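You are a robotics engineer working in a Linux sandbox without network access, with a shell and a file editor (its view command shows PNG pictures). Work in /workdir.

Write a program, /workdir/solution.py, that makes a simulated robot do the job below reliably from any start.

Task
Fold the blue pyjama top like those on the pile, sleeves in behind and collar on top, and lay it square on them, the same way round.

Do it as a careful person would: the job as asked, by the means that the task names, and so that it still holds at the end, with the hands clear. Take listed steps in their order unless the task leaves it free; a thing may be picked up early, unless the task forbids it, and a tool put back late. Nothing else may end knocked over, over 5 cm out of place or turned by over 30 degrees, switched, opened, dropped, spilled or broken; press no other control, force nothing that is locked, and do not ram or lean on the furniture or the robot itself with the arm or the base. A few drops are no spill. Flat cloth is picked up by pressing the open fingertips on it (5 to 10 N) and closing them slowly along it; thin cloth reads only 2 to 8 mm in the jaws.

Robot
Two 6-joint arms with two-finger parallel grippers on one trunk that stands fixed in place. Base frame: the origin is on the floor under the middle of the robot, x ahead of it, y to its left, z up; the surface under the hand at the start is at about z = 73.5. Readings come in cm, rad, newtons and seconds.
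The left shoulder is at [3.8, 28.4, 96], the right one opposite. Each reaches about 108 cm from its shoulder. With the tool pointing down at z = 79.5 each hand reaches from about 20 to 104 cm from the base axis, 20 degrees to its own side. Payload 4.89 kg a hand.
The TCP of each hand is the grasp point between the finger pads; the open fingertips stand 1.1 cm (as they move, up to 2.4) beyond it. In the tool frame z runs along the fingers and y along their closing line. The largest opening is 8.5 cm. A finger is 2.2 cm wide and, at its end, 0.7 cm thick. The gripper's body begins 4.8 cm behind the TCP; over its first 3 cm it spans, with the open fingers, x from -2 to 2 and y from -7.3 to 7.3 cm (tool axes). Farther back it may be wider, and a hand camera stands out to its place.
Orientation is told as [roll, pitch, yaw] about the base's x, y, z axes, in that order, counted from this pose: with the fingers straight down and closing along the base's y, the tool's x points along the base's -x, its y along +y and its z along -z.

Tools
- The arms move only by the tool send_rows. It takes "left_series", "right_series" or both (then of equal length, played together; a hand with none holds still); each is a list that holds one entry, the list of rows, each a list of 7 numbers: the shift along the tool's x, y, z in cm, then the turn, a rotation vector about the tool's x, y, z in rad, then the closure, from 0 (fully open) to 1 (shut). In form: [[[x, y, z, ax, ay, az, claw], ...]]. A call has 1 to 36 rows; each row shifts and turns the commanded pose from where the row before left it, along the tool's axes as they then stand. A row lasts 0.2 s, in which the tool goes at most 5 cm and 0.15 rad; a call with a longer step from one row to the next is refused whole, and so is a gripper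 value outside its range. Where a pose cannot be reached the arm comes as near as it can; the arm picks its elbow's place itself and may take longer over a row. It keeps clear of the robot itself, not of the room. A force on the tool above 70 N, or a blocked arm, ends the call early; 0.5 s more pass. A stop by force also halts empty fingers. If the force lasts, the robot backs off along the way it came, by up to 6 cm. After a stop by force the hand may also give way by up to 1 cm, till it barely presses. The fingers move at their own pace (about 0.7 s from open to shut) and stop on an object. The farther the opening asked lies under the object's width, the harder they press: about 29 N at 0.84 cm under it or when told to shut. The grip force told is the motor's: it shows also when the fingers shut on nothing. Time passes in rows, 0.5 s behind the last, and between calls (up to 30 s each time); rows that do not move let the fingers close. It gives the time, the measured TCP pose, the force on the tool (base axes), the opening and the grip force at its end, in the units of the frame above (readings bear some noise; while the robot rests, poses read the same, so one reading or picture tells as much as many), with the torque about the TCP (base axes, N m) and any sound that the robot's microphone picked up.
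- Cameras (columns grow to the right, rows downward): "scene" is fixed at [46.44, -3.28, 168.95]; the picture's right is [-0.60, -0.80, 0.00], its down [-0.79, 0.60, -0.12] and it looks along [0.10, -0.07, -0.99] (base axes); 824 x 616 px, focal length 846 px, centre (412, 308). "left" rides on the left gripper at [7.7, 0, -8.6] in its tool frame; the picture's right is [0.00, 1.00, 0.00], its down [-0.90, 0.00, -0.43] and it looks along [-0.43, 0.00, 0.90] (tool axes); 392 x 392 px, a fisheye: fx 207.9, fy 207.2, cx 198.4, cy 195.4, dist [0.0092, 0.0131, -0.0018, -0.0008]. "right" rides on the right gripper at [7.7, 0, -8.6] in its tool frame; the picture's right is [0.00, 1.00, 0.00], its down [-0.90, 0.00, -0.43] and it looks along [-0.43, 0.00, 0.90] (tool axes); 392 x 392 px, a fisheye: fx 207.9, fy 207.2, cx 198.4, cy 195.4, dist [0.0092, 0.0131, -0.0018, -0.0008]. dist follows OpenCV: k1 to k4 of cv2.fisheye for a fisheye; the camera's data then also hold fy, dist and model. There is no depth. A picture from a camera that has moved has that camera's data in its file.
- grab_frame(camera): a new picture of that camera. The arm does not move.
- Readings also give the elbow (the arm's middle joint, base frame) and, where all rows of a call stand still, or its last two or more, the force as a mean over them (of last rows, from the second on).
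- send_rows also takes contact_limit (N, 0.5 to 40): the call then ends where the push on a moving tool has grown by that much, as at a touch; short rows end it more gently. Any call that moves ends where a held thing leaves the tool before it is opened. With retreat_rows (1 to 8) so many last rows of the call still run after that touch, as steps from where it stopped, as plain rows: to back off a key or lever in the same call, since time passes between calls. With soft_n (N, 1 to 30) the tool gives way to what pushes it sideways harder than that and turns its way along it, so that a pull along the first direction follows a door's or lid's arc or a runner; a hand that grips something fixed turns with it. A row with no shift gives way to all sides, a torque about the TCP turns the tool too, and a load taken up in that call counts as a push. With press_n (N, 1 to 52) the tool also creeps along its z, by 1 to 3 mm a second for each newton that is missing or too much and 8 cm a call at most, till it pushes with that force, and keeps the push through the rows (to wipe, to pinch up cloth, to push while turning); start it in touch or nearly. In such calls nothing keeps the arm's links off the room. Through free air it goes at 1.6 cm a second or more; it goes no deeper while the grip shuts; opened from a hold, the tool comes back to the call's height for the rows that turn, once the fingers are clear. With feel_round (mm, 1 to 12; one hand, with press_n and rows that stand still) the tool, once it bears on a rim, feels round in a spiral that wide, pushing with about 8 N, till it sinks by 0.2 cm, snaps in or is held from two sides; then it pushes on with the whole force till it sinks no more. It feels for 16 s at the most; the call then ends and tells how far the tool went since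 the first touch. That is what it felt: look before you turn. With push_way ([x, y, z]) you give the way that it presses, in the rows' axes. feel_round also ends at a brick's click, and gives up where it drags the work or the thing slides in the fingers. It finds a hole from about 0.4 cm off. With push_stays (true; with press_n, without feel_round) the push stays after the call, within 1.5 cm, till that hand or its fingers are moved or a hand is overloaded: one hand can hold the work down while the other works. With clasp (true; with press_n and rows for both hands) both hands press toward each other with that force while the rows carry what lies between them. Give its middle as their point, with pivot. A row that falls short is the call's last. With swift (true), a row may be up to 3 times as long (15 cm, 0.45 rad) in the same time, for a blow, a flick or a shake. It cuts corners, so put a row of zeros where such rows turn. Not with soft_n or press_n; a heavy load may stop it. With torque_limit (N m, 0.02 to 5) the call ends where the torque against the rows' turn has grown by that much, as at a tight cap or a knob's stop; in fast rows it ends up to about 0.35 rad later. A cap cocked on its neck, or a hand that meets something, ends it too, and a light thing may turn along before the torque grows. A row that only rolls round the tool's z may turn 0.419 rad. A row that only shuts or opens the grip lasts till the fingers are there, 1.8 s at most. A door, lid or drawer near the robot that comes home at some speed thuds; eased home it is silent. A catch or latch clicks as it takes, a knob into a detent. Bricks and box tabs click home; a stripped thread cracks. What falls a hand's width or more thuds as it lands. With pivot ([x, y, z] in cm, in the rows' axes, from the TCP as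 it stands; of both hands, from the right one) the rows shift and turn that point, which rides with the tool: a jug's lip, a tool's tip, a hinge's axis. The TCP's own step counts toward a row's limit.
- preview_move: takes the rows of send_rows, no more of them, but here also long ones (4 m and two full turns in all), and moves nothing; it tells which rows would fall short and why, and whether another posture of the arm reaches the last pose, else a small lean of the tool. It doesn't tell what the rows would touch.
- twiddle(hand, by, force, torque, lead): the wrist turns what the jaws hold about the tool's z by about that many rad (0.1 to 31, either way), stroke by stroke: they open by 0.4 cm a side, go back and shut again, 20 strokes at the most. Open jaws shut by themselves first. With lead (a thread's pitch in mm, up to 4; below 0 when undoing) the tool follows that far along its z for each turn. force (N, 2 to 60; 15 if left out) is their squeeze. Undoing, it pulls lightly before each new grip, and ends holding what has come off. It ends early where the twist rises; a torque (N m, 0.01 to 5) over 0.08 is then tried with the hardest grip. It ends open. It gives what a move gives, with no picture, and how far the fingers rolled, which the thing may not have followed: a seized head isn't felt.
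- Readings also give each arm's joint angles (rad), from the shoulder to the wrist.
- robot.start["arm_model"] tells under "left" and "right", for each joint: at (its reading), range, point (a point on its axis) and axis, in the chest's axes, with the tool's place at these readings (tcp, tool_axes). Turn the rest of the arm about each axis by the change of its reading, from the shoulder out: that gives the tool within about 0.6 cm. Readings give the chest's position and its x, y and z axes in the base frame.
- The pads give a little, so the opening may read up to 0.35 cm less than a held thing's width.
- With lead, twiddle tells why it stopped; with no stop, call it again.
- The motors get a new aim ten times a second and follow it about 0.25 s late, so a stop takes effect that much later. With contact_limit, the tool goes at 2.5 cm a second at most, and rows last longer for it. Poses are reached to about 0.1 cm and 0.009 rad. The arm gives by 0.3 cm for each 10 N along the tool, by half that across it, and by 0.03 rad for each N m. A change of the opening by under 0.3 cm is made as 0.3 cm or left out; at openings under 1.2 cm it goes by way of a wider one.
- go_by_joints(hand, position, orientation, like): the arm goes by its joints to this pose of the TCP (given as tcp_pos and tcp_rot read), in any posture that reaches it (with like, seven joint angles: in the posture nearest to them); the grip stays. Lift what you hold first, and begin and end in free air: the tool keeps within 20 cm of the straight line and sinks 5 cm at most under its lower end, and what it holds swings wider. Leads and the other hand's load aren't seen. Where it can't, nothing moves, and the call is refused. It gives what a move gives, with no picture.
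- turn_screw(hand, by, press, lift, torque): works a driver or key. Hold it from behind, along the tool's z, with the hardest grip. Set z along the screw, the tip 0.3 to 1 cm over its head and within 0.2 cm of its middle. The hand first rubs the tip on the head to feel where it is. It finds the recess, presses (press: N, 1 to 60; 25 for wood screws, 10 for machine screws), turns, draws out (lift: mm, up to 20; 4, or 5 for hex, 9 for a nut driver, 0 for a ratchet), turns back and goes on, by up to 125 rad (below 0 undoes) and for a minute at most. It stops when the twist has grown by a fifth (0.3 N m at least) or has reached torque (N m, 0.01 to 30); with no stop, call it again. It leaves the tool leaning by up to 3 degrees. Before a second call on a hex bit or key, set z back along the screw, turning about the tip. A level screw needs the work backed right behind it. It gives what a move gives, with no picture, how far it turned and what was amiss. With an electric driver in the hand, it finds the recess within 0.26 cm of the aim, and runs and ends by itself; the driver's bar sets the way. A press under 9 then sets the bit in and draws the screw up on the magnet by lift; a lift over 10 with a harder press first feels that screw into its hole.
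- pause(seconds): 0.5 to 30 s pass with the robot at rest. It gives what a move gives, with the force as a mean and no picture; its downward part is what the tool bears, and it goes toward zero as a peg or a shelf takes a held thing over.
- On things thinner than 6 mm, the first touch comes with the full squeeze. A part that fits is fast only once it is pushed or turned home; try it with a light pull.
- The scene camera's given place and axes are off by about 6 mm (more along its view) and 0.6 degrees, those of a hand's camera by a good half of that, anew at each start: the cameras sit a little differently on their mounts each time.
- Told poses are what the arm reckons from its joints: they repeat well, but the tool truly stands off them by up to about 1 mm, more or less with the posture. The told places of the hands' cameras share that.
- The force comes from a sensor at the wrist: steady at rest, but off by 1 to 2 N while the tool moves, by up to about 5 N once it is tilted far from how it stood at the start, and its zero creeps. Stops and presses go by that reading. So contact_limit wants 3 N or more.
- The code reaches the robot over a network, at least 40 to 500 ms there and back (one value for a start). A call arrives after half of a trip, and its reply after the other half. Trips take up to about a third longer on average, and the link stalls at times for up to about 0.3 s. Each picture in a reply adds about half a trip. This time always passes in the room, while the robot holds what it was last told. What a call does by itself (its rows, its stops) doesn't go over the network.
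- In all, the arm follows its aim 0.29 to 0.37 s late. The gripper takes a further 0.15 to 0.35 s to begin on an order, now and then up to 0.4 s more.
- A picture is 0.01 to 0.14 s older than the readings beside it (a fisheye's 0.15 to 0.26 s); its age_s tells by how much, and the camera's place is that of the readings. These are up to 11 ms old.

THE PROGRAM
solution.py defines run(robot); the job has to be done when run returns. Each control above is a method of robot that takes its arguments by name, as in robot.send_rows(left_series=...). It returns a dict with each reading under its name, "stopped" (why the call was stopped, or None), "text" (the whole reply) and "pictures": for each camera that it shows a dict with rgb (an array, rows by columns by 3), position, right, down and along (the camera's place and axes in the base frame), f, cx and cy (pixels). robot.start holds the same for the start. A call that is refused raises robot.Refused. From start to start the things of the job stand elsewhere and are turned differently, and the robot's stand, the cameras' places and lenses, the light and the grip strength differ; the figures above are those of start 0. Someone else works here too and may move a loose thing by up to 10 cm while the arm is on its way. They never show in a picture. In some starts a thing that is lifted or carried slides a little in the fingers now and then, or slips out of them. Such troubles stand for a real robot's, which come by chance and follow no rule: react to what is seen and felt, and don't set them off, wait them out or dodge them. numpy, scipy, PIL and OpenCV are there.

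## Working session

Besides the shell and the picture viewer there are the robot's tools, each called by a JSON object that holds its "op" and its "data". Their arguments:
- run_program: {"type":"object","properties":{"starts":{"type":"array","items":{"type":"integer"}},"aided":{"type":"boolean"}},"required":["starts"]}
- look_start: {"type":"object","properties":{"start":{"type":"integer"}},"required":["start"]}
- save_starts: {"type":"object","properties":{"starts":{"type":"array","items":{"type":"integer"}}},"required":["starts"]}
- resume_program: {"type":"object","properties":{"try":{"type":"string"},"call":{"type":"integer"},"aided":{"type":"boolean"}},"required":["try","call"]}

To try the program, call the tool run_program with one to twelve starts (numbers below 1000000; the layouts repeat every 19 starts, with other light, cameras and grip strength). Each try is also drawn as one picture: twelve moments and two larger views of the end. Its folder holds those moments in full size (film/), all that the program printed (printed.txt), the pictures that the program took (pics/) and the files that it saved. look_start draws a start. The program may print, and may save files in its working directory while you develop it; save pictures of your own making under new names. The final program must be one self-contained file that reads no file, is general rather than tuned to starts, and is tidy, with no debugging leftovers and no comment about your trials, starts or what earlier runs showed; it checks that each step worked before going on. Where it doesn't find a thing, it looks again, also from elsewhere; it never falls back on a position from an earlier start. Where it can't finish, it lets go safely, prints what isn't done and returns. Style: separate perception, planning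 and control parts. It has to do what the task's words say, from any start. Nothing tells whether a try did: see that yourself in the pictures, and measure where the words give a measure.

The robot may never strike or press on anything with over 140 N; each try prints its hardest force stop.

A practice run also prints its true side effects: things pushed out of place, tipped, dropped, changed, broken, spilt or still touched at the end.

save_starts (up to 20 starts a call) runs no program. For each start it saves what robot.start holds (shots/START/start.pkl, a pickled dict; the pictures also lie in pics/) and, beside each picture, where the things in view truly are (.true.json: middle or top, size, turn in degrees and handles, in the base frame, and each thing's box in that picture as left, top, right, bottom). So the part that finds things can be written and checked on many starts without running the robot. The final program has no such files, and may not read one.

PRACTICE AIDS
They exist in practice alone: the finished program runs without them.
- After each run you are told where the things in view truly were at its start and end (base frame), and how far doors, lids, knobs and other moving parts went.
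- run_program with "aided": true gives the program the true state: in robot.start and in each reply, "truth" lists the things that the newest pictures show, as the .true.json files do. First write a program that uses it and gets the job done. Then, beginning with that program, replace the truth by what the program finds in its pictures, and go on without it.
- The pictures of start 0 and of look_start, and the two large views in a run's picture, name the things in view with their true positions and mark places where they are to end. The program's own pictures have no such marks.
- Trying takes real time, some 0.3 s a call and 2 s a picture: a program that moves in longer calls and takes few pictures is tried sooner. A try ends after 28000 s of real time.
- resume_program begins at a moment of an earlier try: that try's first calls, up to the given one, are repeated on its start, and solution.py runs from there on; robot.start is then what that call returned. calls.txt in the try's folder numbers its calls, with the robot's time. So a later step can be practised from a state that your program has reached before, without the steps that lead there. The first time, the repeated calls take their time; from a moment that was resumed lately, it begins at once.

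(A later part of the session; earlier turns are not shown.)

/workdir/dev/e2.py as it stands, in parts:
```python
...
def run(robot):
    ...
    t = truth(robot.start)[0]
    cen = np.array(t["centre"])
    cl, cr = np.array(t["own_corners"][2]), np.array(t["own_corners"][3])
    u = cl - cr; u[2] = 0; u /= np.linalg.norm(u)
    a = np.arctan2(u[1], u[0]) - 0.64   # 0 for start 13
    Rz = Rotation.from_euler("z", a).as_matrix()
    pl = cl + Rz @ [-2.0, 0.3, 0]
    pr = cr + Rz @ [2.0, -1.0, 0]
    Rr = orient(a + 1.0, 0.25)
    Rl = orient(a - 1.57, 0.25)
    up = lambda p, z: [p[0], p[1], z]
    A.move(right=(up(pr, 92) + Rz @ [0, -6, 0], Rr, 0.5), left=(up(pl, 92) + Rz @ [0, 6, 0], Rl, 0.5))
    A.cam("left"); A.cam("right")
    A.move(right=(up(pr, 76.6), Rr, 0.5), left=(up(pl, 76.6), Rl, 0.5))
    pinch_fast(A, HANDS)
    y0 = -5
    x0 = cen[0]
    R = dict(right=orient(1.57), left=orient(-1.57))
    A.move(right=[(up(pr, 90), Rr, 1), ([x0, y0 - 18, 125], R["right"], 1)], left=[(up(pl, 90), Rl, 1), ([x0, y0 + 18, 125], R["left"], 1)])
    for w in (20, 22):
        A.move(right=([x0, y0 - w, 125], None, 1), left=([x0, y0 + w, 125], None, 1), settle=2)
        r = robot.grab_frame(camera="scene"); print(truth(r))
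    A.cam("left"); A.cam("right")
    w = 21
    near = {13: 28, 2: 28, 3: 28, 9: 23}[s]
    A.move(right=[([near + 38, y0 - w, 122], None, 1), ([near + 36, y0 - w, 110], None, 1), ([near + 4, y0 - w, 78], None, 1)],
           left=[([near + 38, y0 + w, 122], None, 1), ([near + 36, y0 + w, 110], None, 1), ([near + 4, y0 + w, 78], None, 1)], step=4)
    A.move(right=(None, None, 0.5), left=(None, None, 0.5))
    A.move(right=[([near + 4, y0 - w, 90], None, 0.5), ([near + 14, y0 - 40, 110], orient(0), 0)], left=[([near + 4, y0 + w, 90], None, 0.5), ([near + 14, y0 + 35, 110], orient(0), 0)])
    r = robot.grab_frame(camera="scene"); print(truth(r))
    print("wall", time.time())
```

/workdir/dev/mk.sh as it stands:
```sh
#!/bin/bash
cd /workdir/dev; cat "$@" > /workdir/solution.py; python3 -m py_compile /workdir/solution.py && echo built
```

{"op": "run_program", "data": {"starts": [13,2,3,9], "aided": true}}

```text
start 13: the program ran to its end; ended at 25 s after 16 calls; force stops 0; side effects: none; picture: runs/003_start13/film.png
truly, at the start (base frame, cm): blue pyjama top middle [51.6, -5.0, 77.0], its own corners (two of the hem, then the upper outer ends) [[53.4, -9.2, 73.8], [52.8, -5.1, 73.6], [57.2, 1.5, 73.6], [42.2, -9.7, 73.6]], the middle of its top edge [48.7, -0.3, 74.2], 20% lying open; cover of the grey paperback book middle [83.0, 47.0, 106.9], turned to -0.0 degrees (shut 0.0, open 180.0); front half of the grey paperback book middle [83.0, 47.0, 106.4], turned to -0.0 degrees (shut 0.0, open 180.0); grey paperback book middle [83.0, 47.0, 105.5], turned -84.0 degrees
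truly, at the end (base frame, cm): blue pyjama top middle [51.6, -5.0, 77.0], its own corners (two of the hem, then the upper outer ends) [[53.4, -9.2, 73.8], [52.8, -5.1, 73.6], [57.2, 1.5, 73.6], [42.2, -9.7, 73.6]], the middle of its top edge [48.7, -0.3, 74.2], 20% lying open; folded pyjama top middle [50.5, -65.3, 76.6], turned -94.0 degrees; folded pyjama top middle [50.3, -65.3, 74.5], turned -96.0 degrees; cover of the grey paperback book middle [83.0, 47.0, 106.9], turned to -0.0 degrees (shut 0.0, open 180.0); front half of the grey paperback book middle [83.0, 47.0, 106.4], turned to -0.0 degrees (shut 0.0, open 180.0); grey paperback book middle [83.0, 47.0, 105.5], turned -84.0 degrees
truly, parts that move: cover of the grey paperback book turns from 0 (shut) to 180 (open) degrees: -0 at the start, -0 to -0 on the way, -0 at the end; front half of the grey paperback book turns from 0 (shut) to 180 (open) degrees: -0 at the start, -0 to -0 on the way, -0 at the end
wall 1798394675.0644016
move 11 rows 3.0s pics=[] t=3.0  | l [55.15, 7.79, 92.01] gap 4.29 F [-1.0, 0.1, -0.3] | r [44.19, -16.69, 91.98] gap 4.29 F [-0.1, 0.1, -0.5]
move 4 rows 1.3s pics=[] t=4.7 stopped in row 4 (left hand): the arm was blocked (arm near the other arm); the commanded pose is now the measured one | l [55.36, 5.71, 86.55] gap 4.29 F [0.1, -0.2, -0.2] | r [44.39, -14.61, 86.55] gap 4.29 F [0.9, -0.3, -1.4]
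pinch 3s t=8.1  | l [55.27, 6.59, 83.55] gap 0.0 F [-0.8, -0.6, -0.4] | r [43.89, -15.34, 83.64] gap 0.0 F [0.4, 0.0, 0.7]
move 10 rows 2.1s pics=[] t=9.2 stopped in row 2 (left hand): the arm was blocked (arm near the other arm); the commanded pose is now the measured one | l [55.22, 6.11, 84.13] gap 0.0 F [-0.6, 0.1, 0.3] | r [43.85, -14.9, 84.22] gap 0.0 F [-0.1, 0.0, -0.9]
move 11 rows 3.5s pics=[] t=12.2  | l [51.54, 15.0, 124.92] gap 0.0 F [-1.4, -0.7, -0.5] | r [51.53, -25.01, 124.97] gap 0.0 F [0.6, -0.3, -0.9]
[{'name': 'blue pyjama top', 'centre': [51.6, -5.0, 77.0], 'corners': [[56.4, -12.6, 73.7], [59.7, 3.3, 74.6], [43.7, 3.4, 73.6], [42.4, -11.9, 73.7]], 'top_z': 85.2, 'own_corners': [[53.4, -9.2, 73.8], [52.8, -5.1, 73.6], [57.2, 1.5, 73.6], [42.2, -9.7, 73.6]], 'lies_open': 0.2, 'neck': [48.7, -0.3, 74.2]}]
move 3 rows 1.6s pics=[] t=13.9  | l [51.65, 16.97, 125.02] gap 0.0 F [-0.9, -0.9, -0.2] | r [51.56, -27.03, 125.04] gap 0.0 F [0.9, 0.7, -0.4]
[{'name': 'blue pyjama top', 'centre': [51.6, -5.0, 77.0], 'corners': [[56.4, -12.6, 73.7], [59.7, 3.3, 74.6], [43.7, 3.4, 73.6], [42.4, -11.9, 73.7]], 'top_z': 85.2, 'own_corners': [[53.4, -9.2, 73.8], [52.8, -5.1, 73.6], [57.2, 1.5, 73.6], [42.2, -9.7, 73.6]], 'lies_open': 0.2, 'neck': [48.7, -0.3, 74.2]}]
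move 20 rows 6.1s pics=[] t=19.5  | l [32.02, 16.06, 77.99] gap 0.0 F [-0.9, -0.8, 0.1] | r [31.98, -25.94, 78.05] gap 0.0 F [0.0, 0.1, -0.1]
move 1 rows 2.1s pics=[] t=21.1  | l [31.97, 16.07, 77.99] gap 4.29 F [-0.4, -0.2, 0.2] | r [31.96, -25.98, 78.05] gap 4.29 F [0.6, 0.1, 0.0]
move 14 rows 3.5s pics=[] t=24.7  | l [41.93, 29.97, 109.95] gap 8.51 F [-0.8, -0.5, 0.1] | r [42.03, -44.97, 109.93] gap 8.51 F [-0.5, 0.5, -0.5]
[{'name': 'blue pyjama top', 'centre': [51.6, -5.0, 77.0], 'corners': [[56.4, -12.6, 73.7], [59.7, 3.3, 74.6], [43.7, 3.4, 73.6], [42.4, -11.9, 73.7]], 'top_z': 85.2, 'own_corners': [[53.4, -9.2, 73.8], [52.8, -5.1, 73.6], [57.2, 1.5, 73.6], [42.2, -9.7, 73.6]], 'lies_open': 0.2, 'neck': [48.7, -0.3, 74.2]}]
wall 1798394712.0908585

start 2: the program ran to its end; ended at 29 s after 16 calls; force stops 0; side effects: none; picture: runs/003_start2/film.png
truly, at the start (base frame, cm): blue pyjama top middle [49.9, -2.9, 77.0], its own corners (two of the hem, then the upper outer ends) [[51.0, -7.4, 73.8], [51.2, -3.2, 73.6], [56.5, 2.6, 73.6], [40.0, -6.2, 73.6]], the middle of its top edge [47.8, 2.2, 74.1], 21% lying open; front half of the grey paperback book middle [83.0, 47.0, 106.4], turned to -0.0 degrees (shut 0.0, open 180.0); cover of the grey paperback book middle [83.0, 47.0, 106.9], turned to -0.0 degrees (shut 0.0, open 180.0); grey paperback book middle [83.0, 47.0, 105.5], turned -84.0 degrees; laundry tub middle [83.7, 14.0, 75.7], turned -86.0 degrees; folded pyjama top middle [49.4, -60.1, 76.6], turned -67.0 degrees; folded pyjama top middle [49.1, -59.9, 74.5], turned -69.0 degrees
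truly, at the end (base frame, cm): blue pyjama top middle [49.9, -2.9, 77.0], its own corners (two of the hem, then the upper outer ends) [[51.0, -7.4, 73.8], [51.2, -3.2, 73.6], [56.5, 2.6, 73.6], [40.0, -6.2, 73.6]], the middle of its top edge [47.8, 2.2, 74.1], 21% lying open; folded pyjama top middle [49.4, -60.1, 76.6], turned -67.0 degrees; folded pyjama top middle [49.1, -59.9, 74.5], turned -69.0 degrees; cover of the grey paperback book middle [83.0, 47.0, 106.9], turned to -0.0 degrees (shut 0.0, open 180.0); front half of the grey paperback book middle [83.0, 47.0, 106.4], turned to -0.0 degrees (shut 0.0, open 180.0); grey paperback book middle [83.0, 47.0, 105.5], turned -84.0 degrees
truly, parts that move: front half of the grey paperback book turns from 0 (shut) to 180 (open) degrees: -0 at the start, -0 to -0 on the way, -0 at the end; cover of the grey paperback book turns from 0 (shut) to 180 (open) degrees: -0 at the start, -0 to -0 on the way, -0 at the end
wall 1798394674.3529549
move 12 rows 3.4s pics=[] t=3.3  | l [55.45, 9.21, 92.01] gap 4.32 F [0.3, 0.3, 0.9] | r [40.86, -13.4, 92.0] gap 4.32 F [0.2, -0.3, 0.0]
move 4 rows 1.6s pics=[] t=5.7 stopped in row 4 (left hand): the arm was blocked (arm near the other arm); the commanded pose is now the measured one | l [55.23, 6.84, 85.87] gap 4.32 F [0.3, 0.1, 0.4] | r [41.42, -11.06, 85.84] gap 4.32 F [0.5, -0.2, -0.3]
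pinch 4s t=9.1  | l [55.2, 7.19, 84.48] gap 0.0 F [0.2, -0.4, 1.2] | r [40.88, -11.62, 83.26] gap 0.0 F [-0.3, 0.6, 0.8]
move 11 rows 1.9s pics=[] t=10.3  | l [54.91, 5.47, 86.87] gap 0.0 F [0.0, 0.1, 0.5] | r [41.35, -9.56, 86.62] gap 0.0 F [-0.4, 0.2, 0.0]
move 11 rows 3.3s pics=[] t=13.5  | l [49.83, 15.07, 125.03] gap 0.0 F [0.0, 0.2, 0.4] | r [49.86, -25.13, 124.99] gap 0.0 F [-0.5, 0.5, 0.1]
[{'name': 'blue pyjama top', 'centre': [49.9, -2.9, 77.0], 'corners': [[53.5, -11.1, 73.7], [59.2, 4.1, 74.6], [43.5, 6.5, 73.6], [39.8, -8.3, 73.7]], 'top_z': 85.3, 'own_corners': [[51.0, -7.4, 73.8], [51.2, -3.2, 73.6], [56.5, 2.6, 73.6], [40.0, -6.2, 73.6]], 'lies_open': 0.21, 'neck': [47.8, 2.2, 74.1]}]
move 3 rows 2.1s pics=[] t=15.6  | l [49.91, 16.97, 124.92] gap 0.0 F [0.1, -0.4, 0.6] | r [49.86, -27.0, 125.05] gap 0.0 F [-0.2, 0.5, 0.1]
[{'name': 'blue pyjama top', 'centre': [49.9, -2.9, 77.0], 'corners': [[53.5, -11.1, 73.7], [59.2, 4.1, 74.6], [43.5, 6.5, 73.6], [39.8, -8.3, 73.7]], 'top_z': 85.3, 'own_corners': [[51.0, -7.4, 73.8], [51.2, -3.2, 73.6], [56.5, 2.6, 73.6], [40.0, -6.2, 73.6]], 'lies_open': 0.21, 'neck': [47.8, 2.2, 74.1]}]
move 21 rows 6.8s pics=[] t=22.2  | l [32.23, 16.08, 78.04] gap 0.0 F [0.2, -0.3, 1.0] | r [32.2, -25.87, 77.89] gap 0.0 F [0.0, 0.1, 0.4]
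move 1 rows 2.1s pics=[] t=24.0  | l [32.22, 16.09, 78.04] gap 4.19 F [0.3, -0.2, 1.2] | r [32.22, -25.87, 77.9] gap 4.22 F [0.1, 0.2, 0.4]
move 15 rows 4.2s pics=[] t=27.9  | l [41.84, 29.95, 110.05] gap 8.51 F [0.1, 0.2, -0.4] | r [41.91, -45.0, 110.0] gap 8.51 F [0.5, 0.4, -0.4]
[{'name': 'blue pyjama top', 'centre': [49.9, -2.9, 77.0], 'corners': [[53.5, -11.1, 73.7], [59.2, 4.1, 74.6], [43.5, 6.5, 73.6], [39.8, -8.3, 73.7]], 'top_z': 85.3, 'own_corners': [[51.0, -7.4, 73.8], [51.2, -3.2, 73.6], [56.5, 2.6, 73.6], [40.0, -6.2, 73.6]], 'lies_open': 0.21, 'neck': [47.8, 2.2, 74.1]}]
wall 1798394716.0805638

start 3: the program ran to its end; ended at 27 s after 16 calls; force stops 0; side effects: none; picture: runs/003_start3/film.png
truly, at the start (base frame, cm): blue pyjama top middle [51.9, -14.5, 77.0], its own corners (two of the hem, then the upper outer ends) [[54.2, -18.5, 73.8], [53.2, -14.4, 73.6], [56.6, -7.4, 73.6], [43.3, -20.4, 73.6]], the middle of its top edge [48.4, -10.2, 74.1], 21% lying open; folded pyjama top middle [50.8, -61.0, 76.6], turned -88.0 degrees; folded pyjama top middle [50.7, -60.6, 74.5], turned -91.0 degrees
truly, at the end (base frame, cm): blue pyjama top middle [56.3, -24.5, 75.2], its own corners (two of the hem, then the upper outer ends) [[57.5, -22.8, 73.6], [65.5, -25.6, 73.6], [64.1, -19.1, 73.6], [32.0, -24.6, 73.6]], the middle of its top edge [55.8, -22.9, 75.5], 35% lying open; folded pyjama top middle [50.8, -61.0, 76.6], turned -88.0 degrees; folded pyjama top middle [50.7, -60.6, 74.5], turned -91.0 degrees; cover of the grey paperback book middle [83.0, 37.0, 106.9], turned to -0.0 degrees (shut 0.0, open 180.0); front half of the grey paperback book middle [83.0, 37.0, 106.4], turned to -0.0 degrees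 (shut 0.0, open 180.0); grey paperback book middle [83.0, 37.0, 105.5], turned -84.0 degrees
truly, parts that move: cover of the grey paperback book turns from 0 (shut) to 180 (open) degrees: -0 at the start, -0 to -0 on the way, -0 at the end; front half of the grey paperback book turns from 0 (shut) to 180 (open) degrees: -0 at the start, -0 to -0 on the way, -0 at the end
wall 1798394673.2977166
move 11 rows 4.0s pics=[] t=3.0  | l [53.74, -1.45, 92.07] gap 4.24 F [-0.9, 0.4, 1.6] | r [46.16, -27.05, 91.99] gap 4.24 F [-0.3, -0.5, 0.4]
move 4 rows 3.2s pics=[] t=4.8  | l [54.54, -6.17, 79.62] gap 4.24 F [-0.7, 0.2, 1.8] | r [45.61, -22.29, 79.57] gap 4.24 F [0.4, 0.0, 0.1]
pinch 33s t=10.2  | l [54.42, -5.62, 77.27] gap 0.0 F [-0.5, 0.2, 1.7] | r [45.23, -23.1, 76.29] gap 0.25 F [1.0, -0.6, 6.0]
move 12 rows 11.8s pics=[] t=11.3  | l [54.45, -6.22, 81.79] gap 0.0 F [-0.7, 0.4, 1.0] | r [45.29, -21.85, 85.15] gap 0.25 F [-0.5, -0.2, -0.8]
move 13 rows 36.5s pics=[] t=14.7  | l [51.79, 14.96, 124.95] gap 0.0 F [-1.1, 0.1, 1.1] | r [52.03, -24.97, 124.93] gap 0.25 F [-0.9, -0.4, -1.0]
[{'name': 'blue pyjama top', 'centre': [52.9, -22.8, 96.6], 'corners': [[48.4, -30.8, 83.9], [63.0, -22.3, 83.0], [57.0, -13.6, 80.9], [43.5, -25.3, 88.6]], 'top_z': 122.9, 'own_corners': [[49.9, -22.2, 90.0], [53.0, -26.0, 75.0], [51.2, -18.4, 76.8], [50.0, -24.2, 121.1]], 'lies_open': 0.14, 'neck': [50.9, -23.3, 97.6]}]
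move 3 rows 16.4s pics=[] t=16.2  | l [51.96, 16.96, 125.05] gap 0.0 F [-0.8, 0.1, 1.8] | r [51.92, -27.04, 125.07] gap 0.25 F [0.4, 0.5, -1.5]
[{'name': 'blue pyjama top', 'centre': [52.5, -25.8, 96.7], 'corners': [[49.7, -34.6, 81.8], [62.6, -24.4, 83.1], [55.1, -17.5, 80.4], [44.0, -28.6, 88.6]], 'top_z': 123.0, 'own_corners': [[49.2, -25.4, 90.1], [53.4, -30.0, 75.3], [49.4, -22.7, 76.8], [50.0, -26.3, 121.2]], 'lies_open': 0.13, 'neck': [50.6, -26.4, 97.7]}]
move 20 rows 66.6s pics=[] t=21.4  | l [32.07, 16.09, 77.99] gap 0.0 F [-0.6, 0.5, 2.0] | r [31.78, -25.95, 78.14] gap 0.25 F [1.0, -0.3, 0.3]
move 1 rows 16.9s pics=[] t=22.9  | l [32.07, 16.09, 77.99] gap 4.2 F [-0.9, 0.3, 1.9] | r [31.78, -25.95, 78.14] gap 4.24 F [0.7, -0.2, 0.3]
move 14 rows 6.2s pics=[] t=26.5  | l [41.99, 29.94, 110.1] gap 8.51 F [-0.1, -0.1, -0.5] | r [42.05, -45.07, 109.99] gap 8.47 F [-0.3, 0.1, -0.9]
[{'name': 'blue pyjama top', 'centre': [56.3, -24.5, 75.2], 'corners': [[67.9, -34.2, 74.1], [72.6, -17.4, 74.3], [32.0, -23.1, 74.1], [31.9, -26.9, 75.2]], 'top_z': 79.6, 'own_corners': [[57.5, -22.8, 73.6], [65.5, -25.6, 73.6], [64.1, -19.1, 73.6], [32.0, -24.6, 73.6]], 'lies_open': 0.35, 'neck': [55.8, -22.9, 75.5]}]
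wall 1798394887.7775843

start 9: the program ran to its end; ended at 24 s after 16 calls; force stops 0; side effects: none; picture: runs/003_start9/film.png
truly, at the start (base frame, cm): blue pyjama top middle [48.9, -7.7, 77.0], its own corners (two of the hem, then the upper outer ends) [[50.5, -12.1, 73.8], [50.2, -7.9, 73.6], [54.9, -1.6, 73.6], [39.4, -11.9, 73.6]], the middle of its top edge [46.3, -2.8, 74.2], 20% lying open; folded pyjama top middle [56.1, -63.2, 76.6], turned -108.0 degrees; folded pyjama top middle [55.9, -62.7, 74.5], turned -111.0 degrees; laundry tub middle [78.7, 9.0, 75.7], turned -86.0 degrees; front half of the grey paperback book middle [78.0, 42.0, 106.4], turned to -0.0 degrees (shut 0.0, open 180.0); cover of the grey paperback book middle [78.0, 42.0, 106.9], turned to -0.0 degrees (shut 0.0, open 180.0); grey paperback book middle [78.0, 42.0, 105.5], turned -84.0 degrees
truly, at the end (base frame, cm): blue pyjama top middle [48.9, -7.7, 77.0], its own corners (two of the hem, then the upper outer ends) [[50.5, -12.1, 73.8], [50.2, -7.9, 73.6], [54.9, -1.6, 73.6], [39.4, -11.9, 73.6]], the middle of its top edge [46.3, -2.8, 74.2], 20% lying open; folded pyjama top middle [56.1, -63.2, 76.6], turned -108.0 degrees; cover of the grey paperback book middle [78.0, 42.0, 106.9], turned to -0.0 degrees (shut 0.0, open 180.0); front half of the grey paperback book middle [78.0, 42.0, 106.4], turned to -0.0 degrees (shut 0.0, open 180.0); grey paperback book middle [78.0, 42.0, 105.5], turned -84.0 degrees; folded pyjama top middle [55.9, -62.7, 74.5], turned -111.0 degrees
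truly, parts that move: front half of the grey paperback book turns from 0 (shut) to 180 (open) degrees: -0 at the start, -0 to -0 on the way, -0 at the end; cover of the grey paperback book turns from 0 (shut) to 180 (open) degrees: -0 at the start, -0 to -0 on the way, -0 at the end
wall 1798394674.6755629
move 12 rows 2.9s pics=[] t=3.2  | l [53.26, 4.73, 92.03] gap 4.29 F [-0.3, 0.1, -0.9] | r [41.0, -18.93, 92.02] gap 4.29 F [0.1, 0.2, 1.0]
move 4 rows 1.1s pics=[] t=4.6 stopped in row 4 (left hand): the arm was blocked (arm near the other arm); the commanded pose is now the measured one | l [53.29, 2.55, 86.03] gap 4.29 F [0.0, 0.0, -1.0] | r [41.26, -16.72, 86.1] gap 4.29 F [2.1, 0.1, 0.4]
pinch 3s t=7.9  | l [53.24, 3.63, 82.34] gap 0.0 F [-0.5, 0.0, -0.7] | r [40.96, -17.1, 84.77] gap 0.0 F [1.0, 0.9, 0.5]
move 10 rows 2.5s pics=[] t=9.1  | l [53.07, 0.97, 86.46] gap 0.0 F [-0.3, 0.0, -1.3] | r [41.21, -14.21, 88.34] gap 0.0 F [-0.2, -0.3, 0.0]
move 11 rows 3.7s pics=[] t=12.0  | l [48.85, 14.98, 125.03] gap 0.0 F [-0.6, 0.1, -1.6] | r [48.94, -25.08, 125.0] gap 0.0 F [0.9, 0.2, 0.8]
[{'name': 'blue pyjama top', 'centre': [48.9, -7.7, 77.0], 'corners': [[53.3, -15.6, 73.7], [57.5, 0.1, 74.6], [41.6, 1.1, 73.6], [39.4, -14.1, 73.7]], 'top_z': 85.2, 'own_corners': [[50.5, -12.1, 73.8], [50.2, -7.9, 73.6], [54.9, -1.6, 73.6], [39.4, -11.9, 73.6]], 'lies_open': 0.2, 'neck': [46.3, -2.8, 74.2]}]
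move 3 rows 1.6s pics=[] t=13.4  | l [48.91, 16.97, 124.94] gap 0.0 F [-1.0, -0.2, -1.2] | r [48.91, -27.0, 124.99] gap 0.0 F [0.4, 0.8, 0.1]
[{'name': 'blue pyjama top', 'centre': [48.9, -7.7, 77.0], 'corners': [[53.3, -15.6, 73.7], [57.5, 0.1, 74.6], [41.6, 1.1, 73.6], [39.4, -14.1, 73.7]], 'top_z': 85.2, 'own_corners': [[50.5, -12.1, 73.8], [50.2, -7.9, 73.6], [54.9, -1.6, 73.6], [39.4, -11.9, 73.6]], 'lies_open': 0.2, 'neck': [46.3, -2.8, 74.2]}]
move 20 rows 5.9s pics=[] t=18.5  | l [27.06, 16.15, 78.08] gap 0.0 F [0.0, 0.2, -1.2] | r [26.98, -26.01, 78.02] gap 0.0 F [0.2, -0.7, 1.0]
move 1 rows 1.6s pics=[] t=20.0  | l [27.07, 16.15, 78.09] gap 4.26 F [-0.3, 0.3, -1.5] | r [26.98, -26.01, 78.02] gap 4.26 F [0.2, -0.3, 1.1]
move 15 rows 4.4s pics=[] t=23.8  | l [36.97, 29.91, 110.0] gap 8.51 F [-0.3, 0.2, -0.6] | r [37.03, -44.98, 109.95] gap 8.47 F [0.9, 0.7, -0.1]
[{'name': 'blue pyjama top', 'centre': [48.9, -7.7, 77.0], 'corners': [[53.3, -15.6, 73.7], [57.5, 0.1, 74.6], [41.6, 1.1, 73.6], [39.4, -14.1, 73.7]], 'top_z': 85.2, 'own_corners': [[50.5, -12.1, 73.8], [50.2, -7.9, 73.6], [54.9, -1.6, 73.6], [39.4, -11.9, 73.6]], 'lies_open': 0.2, 'neck': [46.3, -2.8, 74.2]}]
wall 1798394711.388463
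```

```bash
cd /workdir; ls runs; grep wall runs/*/printed.txt
```

```text
002_start13
003_start13
003_start2
003_start3
003_start9
runs/003_start13/printed.txt:wall 1798394675.0644016
runs/003_start13/printed.txt:wall 1798394712.0908585
runs/003_start2/printed.txt:wall 1798394674.3529549
runs/003_start2/printed.txt:wall 1798394716.0805638
runs/003_start3/printed.txt:wall 1798394673.2977166
runs/003_start3/printed.txt:wall 1798394887.7775843
runs/003_start9/printed.txt:wall 1798394674.6755629
runs/003_start9/printed.txt:wall 1798394711.388463
```

```bash
cd /workdir/dev && cat > devhead.py <<'EOF'

import os, builtins
_LOG = open("log.txt", "a")
def print(*a, **k):
    k.pop("flush", None)
    builtins.print(*a, **k, file=_LOG, flush=True)
START = int(os.getcwd().split("start")[-1].split("_")[0]) if "start" in os.getcwd() else -1
EOF
sed -i 's/a + 1.0, 0.25/a + 1.0, -0.25/; s/a - 1.57, 0.25/a - 1.57, -0.25/' e2.py
sed -i 's/{13: 28, 2: 28, 3: 28, 9: 23}\[s\]/{13: 28, 2: 28, 3: 28, 9: 23, 1: 28, 5: 28, 11: 33, 12: 38, 14: 18, 16: 28, 17: 28, 0: 38}[s]/' e2.py
./mk.sh base.py devhead.py e2.py
cat > sheet.py <<'EOF'
import sys, glob, cv2, numpy as np
def sheet(files, out, cols=4, w=480, labels=None):
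    ims=[]
    for i,f in enumerate(files):
        a=cv2.imread(f) if isinstance(f,str) else f
        h=int(w*0.75) if any(isinstance(g,str) and 'scene' in g for g in files) else int(w*a.shape[0]/a.shape[1])
        s=min(w/a.shape[1],h/a.shape[0]); a=cv2.resize(a,None,fx=s,fy=s,interpolation=cv2.INTER_AREA if s<1 else cv2.INTER_CUBIC)
        c=np.zeros((h,w,3),np.uint8); c[:a.shape[0],:a.shape[1]]=a[:h,:w]
        lab=labels[i] if labels else (f.split('start')[-1].replace('/pics/',' ').replace('.png','') if isinstance(f,str) else '')
        cv2.putText(c,lab,(4,16),0,0.5,(0,0,255),1,cv2.LINE_AA); ims.append(c)
    H=max(i.shape[0] for i in ims); ims=[np.pad(i,((0,H-i.shape[0]),(0,0),(0,0))) for i in ims]
    while len(ims)%cols: ims.append(ims[0]*0)
    cv2.imwrite(out,np.vstack([np.hstack(ims[i:i+cols]) for i in range(0,len(ims),cols)]))
if __name__=='__main__':
    cols,w=int(sys.argv[1]),int(sys.argv[2])
    sheet(sys.argv[3:],'/workdir/v/a.jpg',cols,w)
EOF
```

```text
built
```

{"op": "run_program", "data": {"starts": [13,2,3,9,5,11,12,14], "aided": true}}

```text
start 13: the program ran to its end; ended at 34 s after 16 calls; force stops 0; side effects: none; picture: runs/004_start13/film.png
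truly, at the start (base frame, cm): blue pyjama top middle [51.6, -5.0, 77.0], its own corners (two of the hem, then the upper outer ends) [[53.4, -9.2, 73.8], [52.8, -5.1, 73.6], [57.2, 1.5, 73.6], [42.2, -9.7, 73.6]], the middle of its top edge [48.7, -0.3, 74.2], 20% lying open; cover of the grey paperback book middle [83.0, 47.0, 106.9], turned to -0.0 degrees (shut 0.0, open 180.0); front half of the grey paperback book middle [83.0, 47.0, 106.4], turned to -0.0 degrees (shut 0.0, open 180.0); grey paperback book middle [83.0, 47.0, 105.5], turned -84.0 degrees
truly, at the end (base frame, cm): blue pyjama top middle [37.2, 0.1, 72.6], its own corners (two of the hem, then the upper outer ends) [[55.5, -18.6, 74.6], [58.5, 11.7, 73.8], [33.4, 16.3, 73.7], [27.1, -20.4, 65.9]], the middle of its top edge [28.3, 4.2, 63.2], 69% lying open; folded pyjama top middle [50.5, -65.3, 76.6], turned -94.0 degrees; folded pyjama top middle [50.3, -65.3, 74.5], turned -96.0 degrees; cover of the grey paperback book middle [83.0, 47.0, 106.9], turned to -0.0 degrees (shut 0.0, open 180.0); front half of the grey paperback book middle [83.0, 47.0, 106.4], turned to -0.0 degrees (shut 0.0, open 180.0); grey paperback book middle [83.0, 47.0, 105.5], turned -84.0 degrees
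truly, parts that move: cover of the grey paperback book turns from 0 (shut) to 180 (open) degrees: -0 at the start, -0 to -0 on the way, -0 at the end; front half of the grey paperback book turns from 0 (shut) to 180 (open) degrees: -0 at the start, -0 to -0 on the way, -0 at the end

start 2: the program ran to its end; ended at 31 s after 16 calls; force stops 0; side effects: none; picture: runs/004_start2/film.png
truly, at the start (base frame, cm): blue pyjama top middle [49.9, -2.9, 77.0], its own corners (two of the hem, then the upper outer ends) [[51.0, -7.4, 73.8], [51.2, -3.2, 73.6], [56.5, 2.6, 73.6], [40.0, -6.2, 73.6]], the middle of its top edge [47.8, 2.2, 74.1], 21% lying open; front half of the grey paperback book middle [83.0, 47.0, 106.4], turned to -0.0 degrees (shut 0.0, open 180.0); cover of the grey paperback book middle [83.0, 47.0, 106.9], turned to -0.0 degrees (shut 0.0, open 180.0); grey paperback book middle [83.0, 47.0, 105.5], turned -84.0 degrees; laundry tub middle [83.7, 14.0, 75.7], turned -86.0 degrees; folded pyjama top middle [49.4, -60.1, 76.6], turned -67.0 degrees; folded pyjama top middle [49.1, -59.9, 74.5], turned -69.0 degrees
truly, at the end (base frame, cm): blue pyjama top middle [35.6, 2.5, 71.6], its own corners (two of the hem, then the upper outer ends) [[52.5, -16.6, 74.5], [56.7, 13.6, 73.7], [32.0, 16.7, 73.8], [24.9, -14.8, 61.9]], the middle of its top edge [27.8, 7.1, 59.8], 61% lying open; folded pyjama top middle [49.4, -60.1, 76.6], turned -67.0 degrees; folded pyjama top middle [49.1, -59.9, 74.5], turned -69.0 degrees; cover of the grey paperback book middle [83.0, 47.0, 106.9], turned to -0.0 degrees (shut 0.0, open 180.0); front half of the grey paperback book middle [83.0, 47.0, 106.4], turned to -0.0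 degrees (shut 0.0, open 180.0); grey paperback book middle [83.0, 47.0, 105.5], turned -84.0 degrees
truly, parts that move: front half of the grey paperback book turns from 0 (shut) to 180 (open) degrees: -0 at the start, -0 to -0 on the way, -0 at the end; cover of the grey paperback book turns from 0 (shut) to 180 (open) degrees: -0 at the start, -0 to -0 on the way, -0 at the end

start 3: the program ran to its end; ended at 32 s after 16 calls; force stops 0; side effects: none; picture: runs/004_start3/film.png
truly, at the start (base frame, cm): blue pyjama top middle [51.9, -14.5, 77.0], its own corners (two of the hem, then the upper outer ends) [[54.2, -18.5, 73.8], [53.2, -14.4, 73.6], [56.6, -7.4, 73.6], [43.3, -20.4, 73.6]], the middle of its top edge [48.4, -10.2, 74.1], 21% lying open; folded pyjama top middle [50.8, -61.0, 76.6], turned -88.0 degrees; folded pyjama top middle [50.7, -60.6, 74.5], turned -91.0 degrees
truly, at the end (base frame, cm): blue pyjama top middle [54.7, -24.5, 75.2], its own corners (two of the hem, then the upper outer ends) [[57.2, -27.7, 73.8], [62.1, -29.8, 73.7], [73.2, -19.4, 73.6], [30.8, -26.8, 73.6]], the middle of its top edge [52.7, -21.4, 73.8], 37% lying open; folded pyjama top middle [50.8, -61.0, 76.6], turned -88.0 degrees; folded pyjama top middle [50.7, -60.6, 74.5], turned -91.0 degrees; cover of the grey paperback book middle [83.0, 37.0, 106.9], turned to -0.0 degrees (shut 0.0, open 180.0); front half of the grey paperback book middle [83.0, 37.0, 106.4], turned to -0.0 degrees (shut 0.0, open 180.0); grey paperback book middle [83.0, 37.0, 105.5], turned -84.0 degrees
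truly, parts that move: cover of the grey paperback book turns from 0 (shut) to 180 (open) degrees: -0 at the start, -0 to -0 on the way, -0 at the end; front half of the grey paperback book turns from 0 (shut) to 180 (open) degrees: -0 at the start, -0 to -0 on the way, -0 at the end

start 9: the program ran to its end; ended at 31 s after 16 calls; force stops 0; side effects: none; picture: runs/004_start9/film.png
truly, at the start (base frame, cm): blue pyjama top middle [48.9, -7.7, 77.0], its own corners (two of the hem, then the upper outer ends) [[50.5, -12.1, 73.8], [50.2, -7.9, 73.6], [54.9, -1.6, 73.6], [39.4, -11.9, 73.6]], the middle of its top edge [46.3, -2.8, 74.2], 20% lying open; folded pyjama top middle [56.1, -63.2, 76.6], turned -108.0 degrees; folded pyjama top middle [55.9, -62.7, 74.5], turned -111.0 degrees; laundry tub middle [78.7, 9.0, 75.7], turned -86.0 degrees; front half of the grey paperback book middle [78.0, 42.0, 106.4], turned to -0.0 degrees (shut 0.0, open 180.0); cover of the grey paperback book middle [78.0, 42.0, 106.9], turned to -0.0 degrees (shut 0.0, open 180.0); grey paperback book middle [78.0, 42.0, 105.5], turned -84.0 degrees
truly, at the end (base frame, cm): blue pyjama top middle [49.9, -24.3, 75.1], its own corners (two of the hem, then the upper outer ends) [[45.0, -29.7, 73.8], [66.3, -32.8, 73.7], [61.1, -18.4, 73.6], [26.1, -27.0, 73.6]], the middle of its top edge [48.3, -23.2, 75.0], 37% lying open; folded pyjama top middle [56.1, -63.2, 76.6], turned -108.0 degrees; cover of the grey paperback book middle [78.0, 42.0, 106.9], turned to -0.0 degrees (shut 0.0, open 180.0); front half of the grey paperback book middle [78.0, 42.0, 106.4], turned to -0.0 degrees (shut 0.0, open 180.0); grey paperback book middle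 [78.0, 42.0, 105.5], turned -84.0 degrees; folded pyjama top middle [55.9, -62.7, 74.5], turned -111.0 degrees
truly, parts that move: front half of the grey paperback book turns from 0 (shut) to 180 (open) degrees: -0 at the start, -0 to -0 on the way, -0 at the end; cover of the grey paperback book turns from 0 (shut) to 180 (open) degrees: -0 at the start, -0 to -0 on the way, -0 at the end

start 5: the program ran to its end; ended at 39 s after 16 calls; force stops 0; side effects: none; picture: runs/004_start5/film.png
truly, at the start (base frame, cm): blue pyjama top middle [54.9, -13.7, 77.0], its own corners (two of the hem, then the upper outer ends) [[53.8, -18.2, 73.8], [55.9, -14.6, 73.6], [63.3, -11.9, 73.6], [44.6, -11.9, 73.6]], the middle of its top edge [55.4, -8.2, 74.2], 21% lying open; folded pyjama top middle [53.1, -62.0, 76.6], turned -87.0 degrees; folded pyjama top middle [53.0, -61.6, 74.5], turned -90.0 degrees; cover of the grey paperback book middle [88.0, 42.0, 106.9], turned to -0.0 degrees (shut 0.0, open 180.0); front half of the grey paperback book middle [88.0, 42.0, 106.4], turned to -0.0 degrees (shut 0.0, open 180.0); grey paperback book middle [88.0, 42.0, 105.5], turned -84.0 degrees
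truly, at the end (base frame, cm): blue pyjama top middle [55.0, -25.1, 75.0], its own corners (two of the hem, then the upper outer ends) [[55.8, -23.6, 73.6], [61.1, -26.0, 73.6], [74.7, -19.2, 73.8], [30.9, -24.6, 71.3]], the middle of its top edge [51.9, -22.1, 73.6], 35% lying open; folded pyjama top middle [53.1, -62.0, 76.6], turned -87.0 degrees; folded pyjama top middle [53.0, -61.6, 74.5], turned -90.0 degrees
truly, parts that move: cover of the grey paperback book turns from 0 (shut) to 180 (open) degrees: -0 at the start, -0 to -0 on the way, -0 at the end; front half of the grey paperback book turns from 0 (shut) to 180 (open) degrees: -0 at the start, -0 to -0 on the way, -0 at the end

start 11: the program ran to its end; ended at 40 s after 16 calls; force stops 0; side effects: none; picture: runs/004_start11/film.png
truly, at the start (base frame, cm): blue pyjama top middle [53.5, -12.6, 77.0], its own corners (two of the hem, then the upper outer ends) [[55.3, -16.9, 73.8], [54.8, -12.7, 73.6], [59.3, -6.2, 73.6], [44.1, -17.2, 73.6]], the middle of its top edge [50.8, -7.8, 74.1], 21% lying open; folded pyjama top middle [63.2, -69.3, 76.6], turned -89.0 degrees; folded pyjama top middle [63.1, -68.9, 74.5], turned -91.0 degrees; laundry tub middle [88.7, 9.0, 75.7], turned -86.0 degrees
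truly, at the end (base frame, cm): blue pyjama top middle [52.7, 12.2, 75.2], its own corners (two of the hem, then the upper outer ends) [[66.8, 16.1, 73.7], [60.7, 15.8, 77.2], [38.4, 16.3, 75.2], [61.2, 6.6, 73.6]], the middle of its top edge [53.2, 20.4, 73.9], 31% lying open; cover of the grey paperback book middle [88.0, 42.0, 106.9], turned to -0.0 degrees (shut 0.0, open 180.0); front half of the grey paperback book middle [88.0, 42.0, 106.4], turned to -0.0 degrees (shut 0.0, open 180.0); grey paperback book middle [88.0, 42.0, 105.5], turned -84.0 degrees; folded pyjama top middle [63.2, -69.3, 76.6], turned -89.0 degrees
truly, parts that move: cover of the grey paperback book turns from 0 (shut) to 180 (open) degrees: -0 at the start, -0 to -0 on the way, -0 at the end; front half of the grey paperback book turns from 0 (shut) to 180 (open) degrees: -0 at the start, -0 to -0 on the way, -0 at the end

start 12: the program ran to its end; ended at 38 s after 16 calls; force stops 0; side effects: none; picture: runs/004_start12/film.png
truly, at the start (base frame, cm): blue pyjama top middle [62.2, -2.1, 77.0], its own corners (two of the hem, then the upper outer ends) [[64.1, -6.3, 73.8], [63.5, -2.2, 73.6], [67.6, 4.5, 73.6], [53.0, -7.2, 73.6]], the middle of its top edge [59.1, 2.5, 74.2], 20% lying open; folded pyjama top middle [56.6, -54.4, 76.6], turned -74.0 degrees; folded pyjama top middle [56.4, -53.6, 74.5], turned -77.0 degrees; laundry tub middle [93.7, 14.0, 75.7], turned -86.0 degrees
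truly, at the end (base frame, cm): blue pyjama top middle [64.9, -25.2, 74.8], its own corners (two of the hem, then the upper outer ends) [[67.0, -24.0, 73.6], [73.6, -31.2, 73.7], [71.9, -23.8, 73.6], [39.9, -26.5, 73.6]], the middle of its top edge [62.8, -27.3, 74.3], 40% lying open; folded pyjama top middle [56.6, -54.4, 76.6], turned -74.0 degrees; folded pyjama top middle [56.4, -53.6, 74.5], turned -77.0 degrees; cover of the grey paperback book middle [93.0, 47.0, 106.9], turned to -0.0 degrees (shut 0.0, open 180.0); front half of the grey paperback book middle [93.0, 47.0, 106.4], turned to -0.0 degrees (shut 0.0, open 180.0); grey paperback book middle [93.0, 47.0, 105.5], turned -84.0 degrees
truly, parts that move: cover of the grey paperback book turns from 0 (shut) to 180 (open) degrees: -0 at the start, -0 to -0 on the way, -0 at the end; front half of the grey paperback book turns from 0 (shut) to 180 (open) degrees: -0 at the start, -0 to -0 on the way, -0 at the end

start 14: the program ran to its end; ended at 31 s after 16 calls; force stops 0; side effects: none; picture: runs/004_start14/film.png
truly, at the start (base frame, cm): blue pyjama top middle [39.5, -2.9, 77.0], its own corners (two of the hem, then the upper outer ends) [[41.8, -6.9, 73.8], [40.8, -2.8, 73.6], [44.2, 4.3, 73.6], [30.9, -8.8, 73.6]], the middle of its top edge [36.0, 1.4, 74.2], 20% lying open; folded pyjama top middle [41.6, -55.1, 76.6], turned -69.0 degrees; laundry tub middle [73.7, 14.0, 75.7], turned -86.0 degrees; folded pyjama top middle [41.3, -54.7, 74.5], turned -72.0 degrees; grey paperback book middle [73.0, 47.0, 105.5], turned -84.0 degrees; front half of the grey paperback book middle [73.0, 47.0, 106.4], turned to -0.0 degrees (shut 0.0, open 180.0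); cover of the grey paperback book middle [73.0, 47.0, 106.9], turned to -0.0 degrees (shut 0.0, open 180.0)
truly, at the end (base frame, cm): blue pyjama top middle [32.8, -3.6, 74.4], its own corners (two of the hem, then the upper outer ends) [[52.5, -19.9, 73.7], [52.2, 8.3, 73.7], [26.3, 16.8, 74.7], [22.0, -26.1, 74.3]], the middle of its top edge [20.8, -1.9, 73.7], 76% lying open; folded pyjama top middle [41.6, -55.1, 76.6], turned -69.0 degrees; folded pyjama top middle [41.3, -54.7, 74.5], turned -72.0 degrees; cover of the grey paperback book middle [73.0, 47.0, 106.9], turned to -0.0 degrees (shut 0.0, open 180.0); front half of the grey paperback book middle [73.0, 47.0, 106.4], turned to -0.0 degrees (shut 0.0, open 180.0); grey paperback book middle [73.0, 47.0, 105.5], turned -84.0 degrees
truly, parts that move: front half of the grey paperback book turns from 0 (shut) to 180 (open) degrees: -0 at the start, -0 to -0 on the way, -0 at the end; cover of the grey paperback book turns from 0 (shut) to 180 (open) degrees: -0 at the start, -0 to -0 on the way, -0 at the end
```

```bash
cd /workdir; grep wall runs/004*/log.txt | cut -c1-60; cut -c1-230 runs/004_start13/log.txt; ls runs/004_start13/pics/*.png
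```

```text
runs/004_start11/log.txt:wall 1798394956.2890553
runs/004_start11/log.txt:wall 1798395479.1741312
runs/004_start12/log.txt:wall 1798394954.578167
runs/004_start12/log.txt:wall 1798395433.772389
runs/004_start13/log.txt:wall 1798395002.0909517
runs/004_start13/log.txt:wall 1798395451.5449119
runs/004_start14/log.txt:wall 1798394955.4932172
runs/004_start14/log.txt:wall 1798395401.035822
runs/004_start2/log.txt:wall 1798394956.623539
runs/004_start2/log.txt:wall 1798395416.5173569
runs/004_start3/log.txt:wall 1798394956.1977413
runs/004_start3/log.txt:wall 1798395425.427105
runs/004_start5/log.txt:wall 1798394955.153579
runs/004_start5/log.txt:wall 1798395456.2293813
runs/004_start9/log.txt:wall 1798395004.6772664
runs/004_start9/log.txt:wall 1798395417.512227
wall 1798395002.0909517
move 11 rows 3.3s pics=[] t=3.0  | l [55.14, 7.8, 91.98] gap 4.29 F [-0.6, 0.1, -0.1] | r [44.17, -16.65, 92.04] gap 4.29 F [-0.8, -0.1, 0.4]
move 4 rows 15.1s pics=[] t=5.3  | l [55.3, 1.81, 76.66] gap 4.29 F [-0.9, 0.0, 1.0] | r [44.15, -10.75, 76.58] gap 4.29 F [0.2, 0.5, -0.1]
pinch 250s t=15.1  | l [55.33, 1.6, 76.33] gap 0.73 F [-1.8, 0.0, 6.8] | r [44.3, -10.64, 76.28] gap 0.59 F [-0.2, -0.5, 7.0]
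move 11 rows 49.7s pics=[] t=18.9  | l [51.38, 13.06, 124.57] gap 0.64 F [-0.8, -0.7, -0.7] | r [51.57, -22.94, 124.77] gap 0.4 F [0.2, 0.4, -0.1]
move 3 rows 24.8s pics=[] t=21.0  | l [51.61, 15.02, 125.04] gap 0.35 F [0.1, -2.9, -0.3] | r [51.62, -24.93, 124.99] gap 0.4 F [-0.1, 2.2, -0.5]
[{'name': 'blue pyjama top', 'centre': [52.2, -2.9, 114.0], 'corners': [[51.8, -27.4, 123.3], [54.1, 17.1, 121.4], [50.5, 16.9, 121.5], [51.0, -27.0, 122.6]], 'top_z': 124.7, 'own_corners': [[53.4, -16.2, 94.0], [54.8, 11.9, 96.5]
move 3 rows 16.7s pics=[] t=22.7  | l [51.61, 16.76, 124.97] gap 0.35 F [0.0, -8.7, -0.4] | r [51.55, -26.83, 125.03] gap 0.4 F [0.1, 8.7, -1.1]
[{'name': 'blue pyjama top', 'centre': [51.9, -3.2, 115.3], 'corners': [[51.7, -29.5, 123.0], [54.1, 18.7, 121.5], [50.8, 18.4, 122.1], [51.0, -28.9, 122.5]], 'top_z': 124.7, 'own_corners': [[53.7, -16.6, 96.0], [54.3, 10.3, 97.2]
move 20 rows 43.9s pics=[] t=28.2  | l [32.12, 16.51, 78.05] gap 0.35 F [-0.4, -6.2, 0.1] | r [31.99, -26.55, 78.08] gap 0.4 F [0.3, 6.7, 0.4]
move 1 rows 14.4s pics=[] t=30.3  | l [32.14, 16.48, 78.07] gap 4.25 F [-0.5, -0.5, 0.3] | r [31.98, -26.51, 78.09] gap 4.29 F [0.2, -0.1, -0.8]
move 14 rows 11.0s pics=[] t=34.0  | l [42.08, 30.07, 109.98] gap 8.51 F [0.1, -0.7, -0.2] | r [41.96, -45.14, 110.0] gap 8.51 F [-0.7, -0.2, 0.4]
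[{'name': 'blue pyjama top', 'centre': [37.2, 0.1, 72.6], 'corners': [[26.8, -21.0, 67.4], [55.5, -18.6, 74.6], [59.1, 12.2, 74.5], [28.4, 16.7, 74.4]], 'top_z': 77.5, 'own_corners': [[55.5, -18.6, 74.6], [58.5, 11.7, 73.8], [33.4
wall 1798395451.5449119
runs/004_start13/pics/000_left.png
runs/004_start13/pics/000_right.png
runs/004_start13/pics/000_scene.png
runs/004_start13/pics/002_left.png
runs/004_start13/pics/003_right.png
runs/004_start13/pics/011_scene.png
runs/004_start13/pics/013_scene.png
runs/004_start13/pics/014_left.png
runs/004_start13/pics/015_right.png
runs/004_start13/pics/021_scene.png
```

```bash
cd /workdir; python3 dev/sheet.py 4 490 runs/004_start13/pics/{002_left,003_right,013_scene,021_scene}.png runs/004_start14/pics/{014_left,015_right,013_scene,021_scene}.png runs/004_start2/pics/{013_scene,021_scene}.png runs/004_start{3,12}/pics/021_scene.png; grep -h -A1 "^pinch" runs/004*/log.txt | cut -c1-170
```

```text
pinch 310s t=18.5  | l [57.3, -6.01, 76.35] gap 0.72 F [-1.0, 0.6, 7.5] | r [46.14, -18.04, 76.25] gap 0.49 F [-0.2, 0.0, 7.4]
move 12 rows 52.2s pics=[] t=22.0  | l [53.51, 12.72, 124.83] gap 0.68 F [-0.5, -0.1, -0.2] | r [53.6, -22.75, 124.69] gap 0.49 F [-0.8, 0.3, -0.5]
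--
pinch 277s t=16.8  | l [65.64, 4.52, 76.45] gap 0.85 F [-0.7, 0.3, 7.0] | r [55.12, -7.91, 76.24] gap 0.44 F [-1.5, -0.4, 8.8]
move 12 rows 52.9s pics=[] t=20.4  | l [61.94, 12.72, 124.79] gap 0.76 F [-0.1, -0.4, -0.1] | r [62.48, -23.23, 124.54] gap 0.39 F [-0.7, 0.2, -0.3]
--
pinch 250s t=15.1  | l [55.33, 1.6, 76.33] gap 0.73 F [-1.8, 0.0, 6.8] | r [44.3, -10.64, 76.28] gap 0.59 F [-0.2, -0.5, 7.0]
move 11 rows 49.7s pics=[] t=18.9  | l [51.38, 13.06, 124.57] gap 0.64 F [-0.8, -0.7, -0.7] | r [51.57, -22.94, 124.77] gap 0.4 F [0.2, 0.4, -0.1]
--
pinch 254s t=14.3  | l [42.15, 4.18, 76.38] gap 0.72 F [0.1, 0.9, 7.3] | r [33.09, -9.44, 76.31] gap 0.53 F [0.8, -0.9, 6.9]
move 11 rows 52.8s pics=[] t=17.2  | l [39.35, 12.87, 124.74] gap 0.65 F [-0.5, -0.6, -1.3] | r [39.53, -22.81, 124.68] gap 0.49 F [-0.1, 1.0, -0.8]
--
pinch 145s t=10.8  | l [54.57, 3.08, 76.35] gap 0.76 F [-0.8, 1.5, 6.6] | r [42.02, -7.3, 76.25] gap 0.4 F [-0.7, -0.3, 8.1]
move 12 rows 94.1s pics=[] t=14.2  | l [49.86, 12.71, 124.68] gap 0.73 F [0.2, -0.4, -0.7] | r [49.72, -22.84, 124.69] gap 0.4 F [0.2, 0.7, -0.8]
--
pinch 283s t=15.7  | l [54.66, -7.61, 76.42] gap 0.87 F [-0.7, -0.9, 7.4] | r [45.57, -21.0, 76.25] gap 0.61 F [-1.7, 1.0, 8.7]
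move 12 rows 47.5s pics=[] t=18.8  | l [51.74, 12.89, 124.64] gap 0.8 F [-0.3, -1.0, -0.8] | r [52.17, -22.93, 124.67] gap 0.4 F [-0.7, 1.5, -0.6]
--
pinch 299s t=19.1  | l [61.86, -10.61, 76.42] gap 0.87 F [0.1, 0.2, 7.0] | r [45.75, -13.82, 76.27] gap 0.35 F [-0.8, 0.0, 5.9]
move 12 rows 52.8s pics=[] t=22.5  | l [54.87, 12.9, 124.72] gap 0.75 F [-0.1, -1.0, -0.9] | r [54.87, -23.09, 124.72] gap 0.35 F [0.0, 1.1, -0.1]
--
pinch 238s t=14.6  | l [52.97, -1.31, 76.43] gap 0.76 F [0.1, 0.6, 7.2] | r [41.49, -12.8, 76.29] gap 0.34 F [1.7, -0.2, 7.4]
move 11 rows 46.5s pics=[] t=17.6  | l [48.74, 12.72, 124.78] gap 0.72 F [0.0, -1.0, -0.9] | r [49.1, -22.97, 124.7] gap 0.34 F [-0.8, 1.5, -0.4][ WARN:0@0.088] global loadsave.cpp:275 findDecoder imread_('runs/004_start14/pics/014_left.png'): can't open/read file: check file path/integrity
Traceback (most recent call last):
  File "/workdir/dev/sheet.py", line 16, in <module>
    sheet(sys.argv[3:],'/workdir/v/a.jpg',cols,w)
    ~~~~~^^^^^^^^^^^^^^^^^^^^^^^^^^^^^^^^^^^^^^^^
  File "/workdir/dev/sheet.py", line 7, in sheet
    s=min(w/a.shape[1],h/a.shape[0]); a=cv2.resize(a,None,fx=s,fy=s,interpolation=cv2.INTER_AREA if s<1 else cv2.INTER_CUBIC)
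            ^^^^^^^
AttributeError: 'NoneType' object has no attribute 'shape'
```

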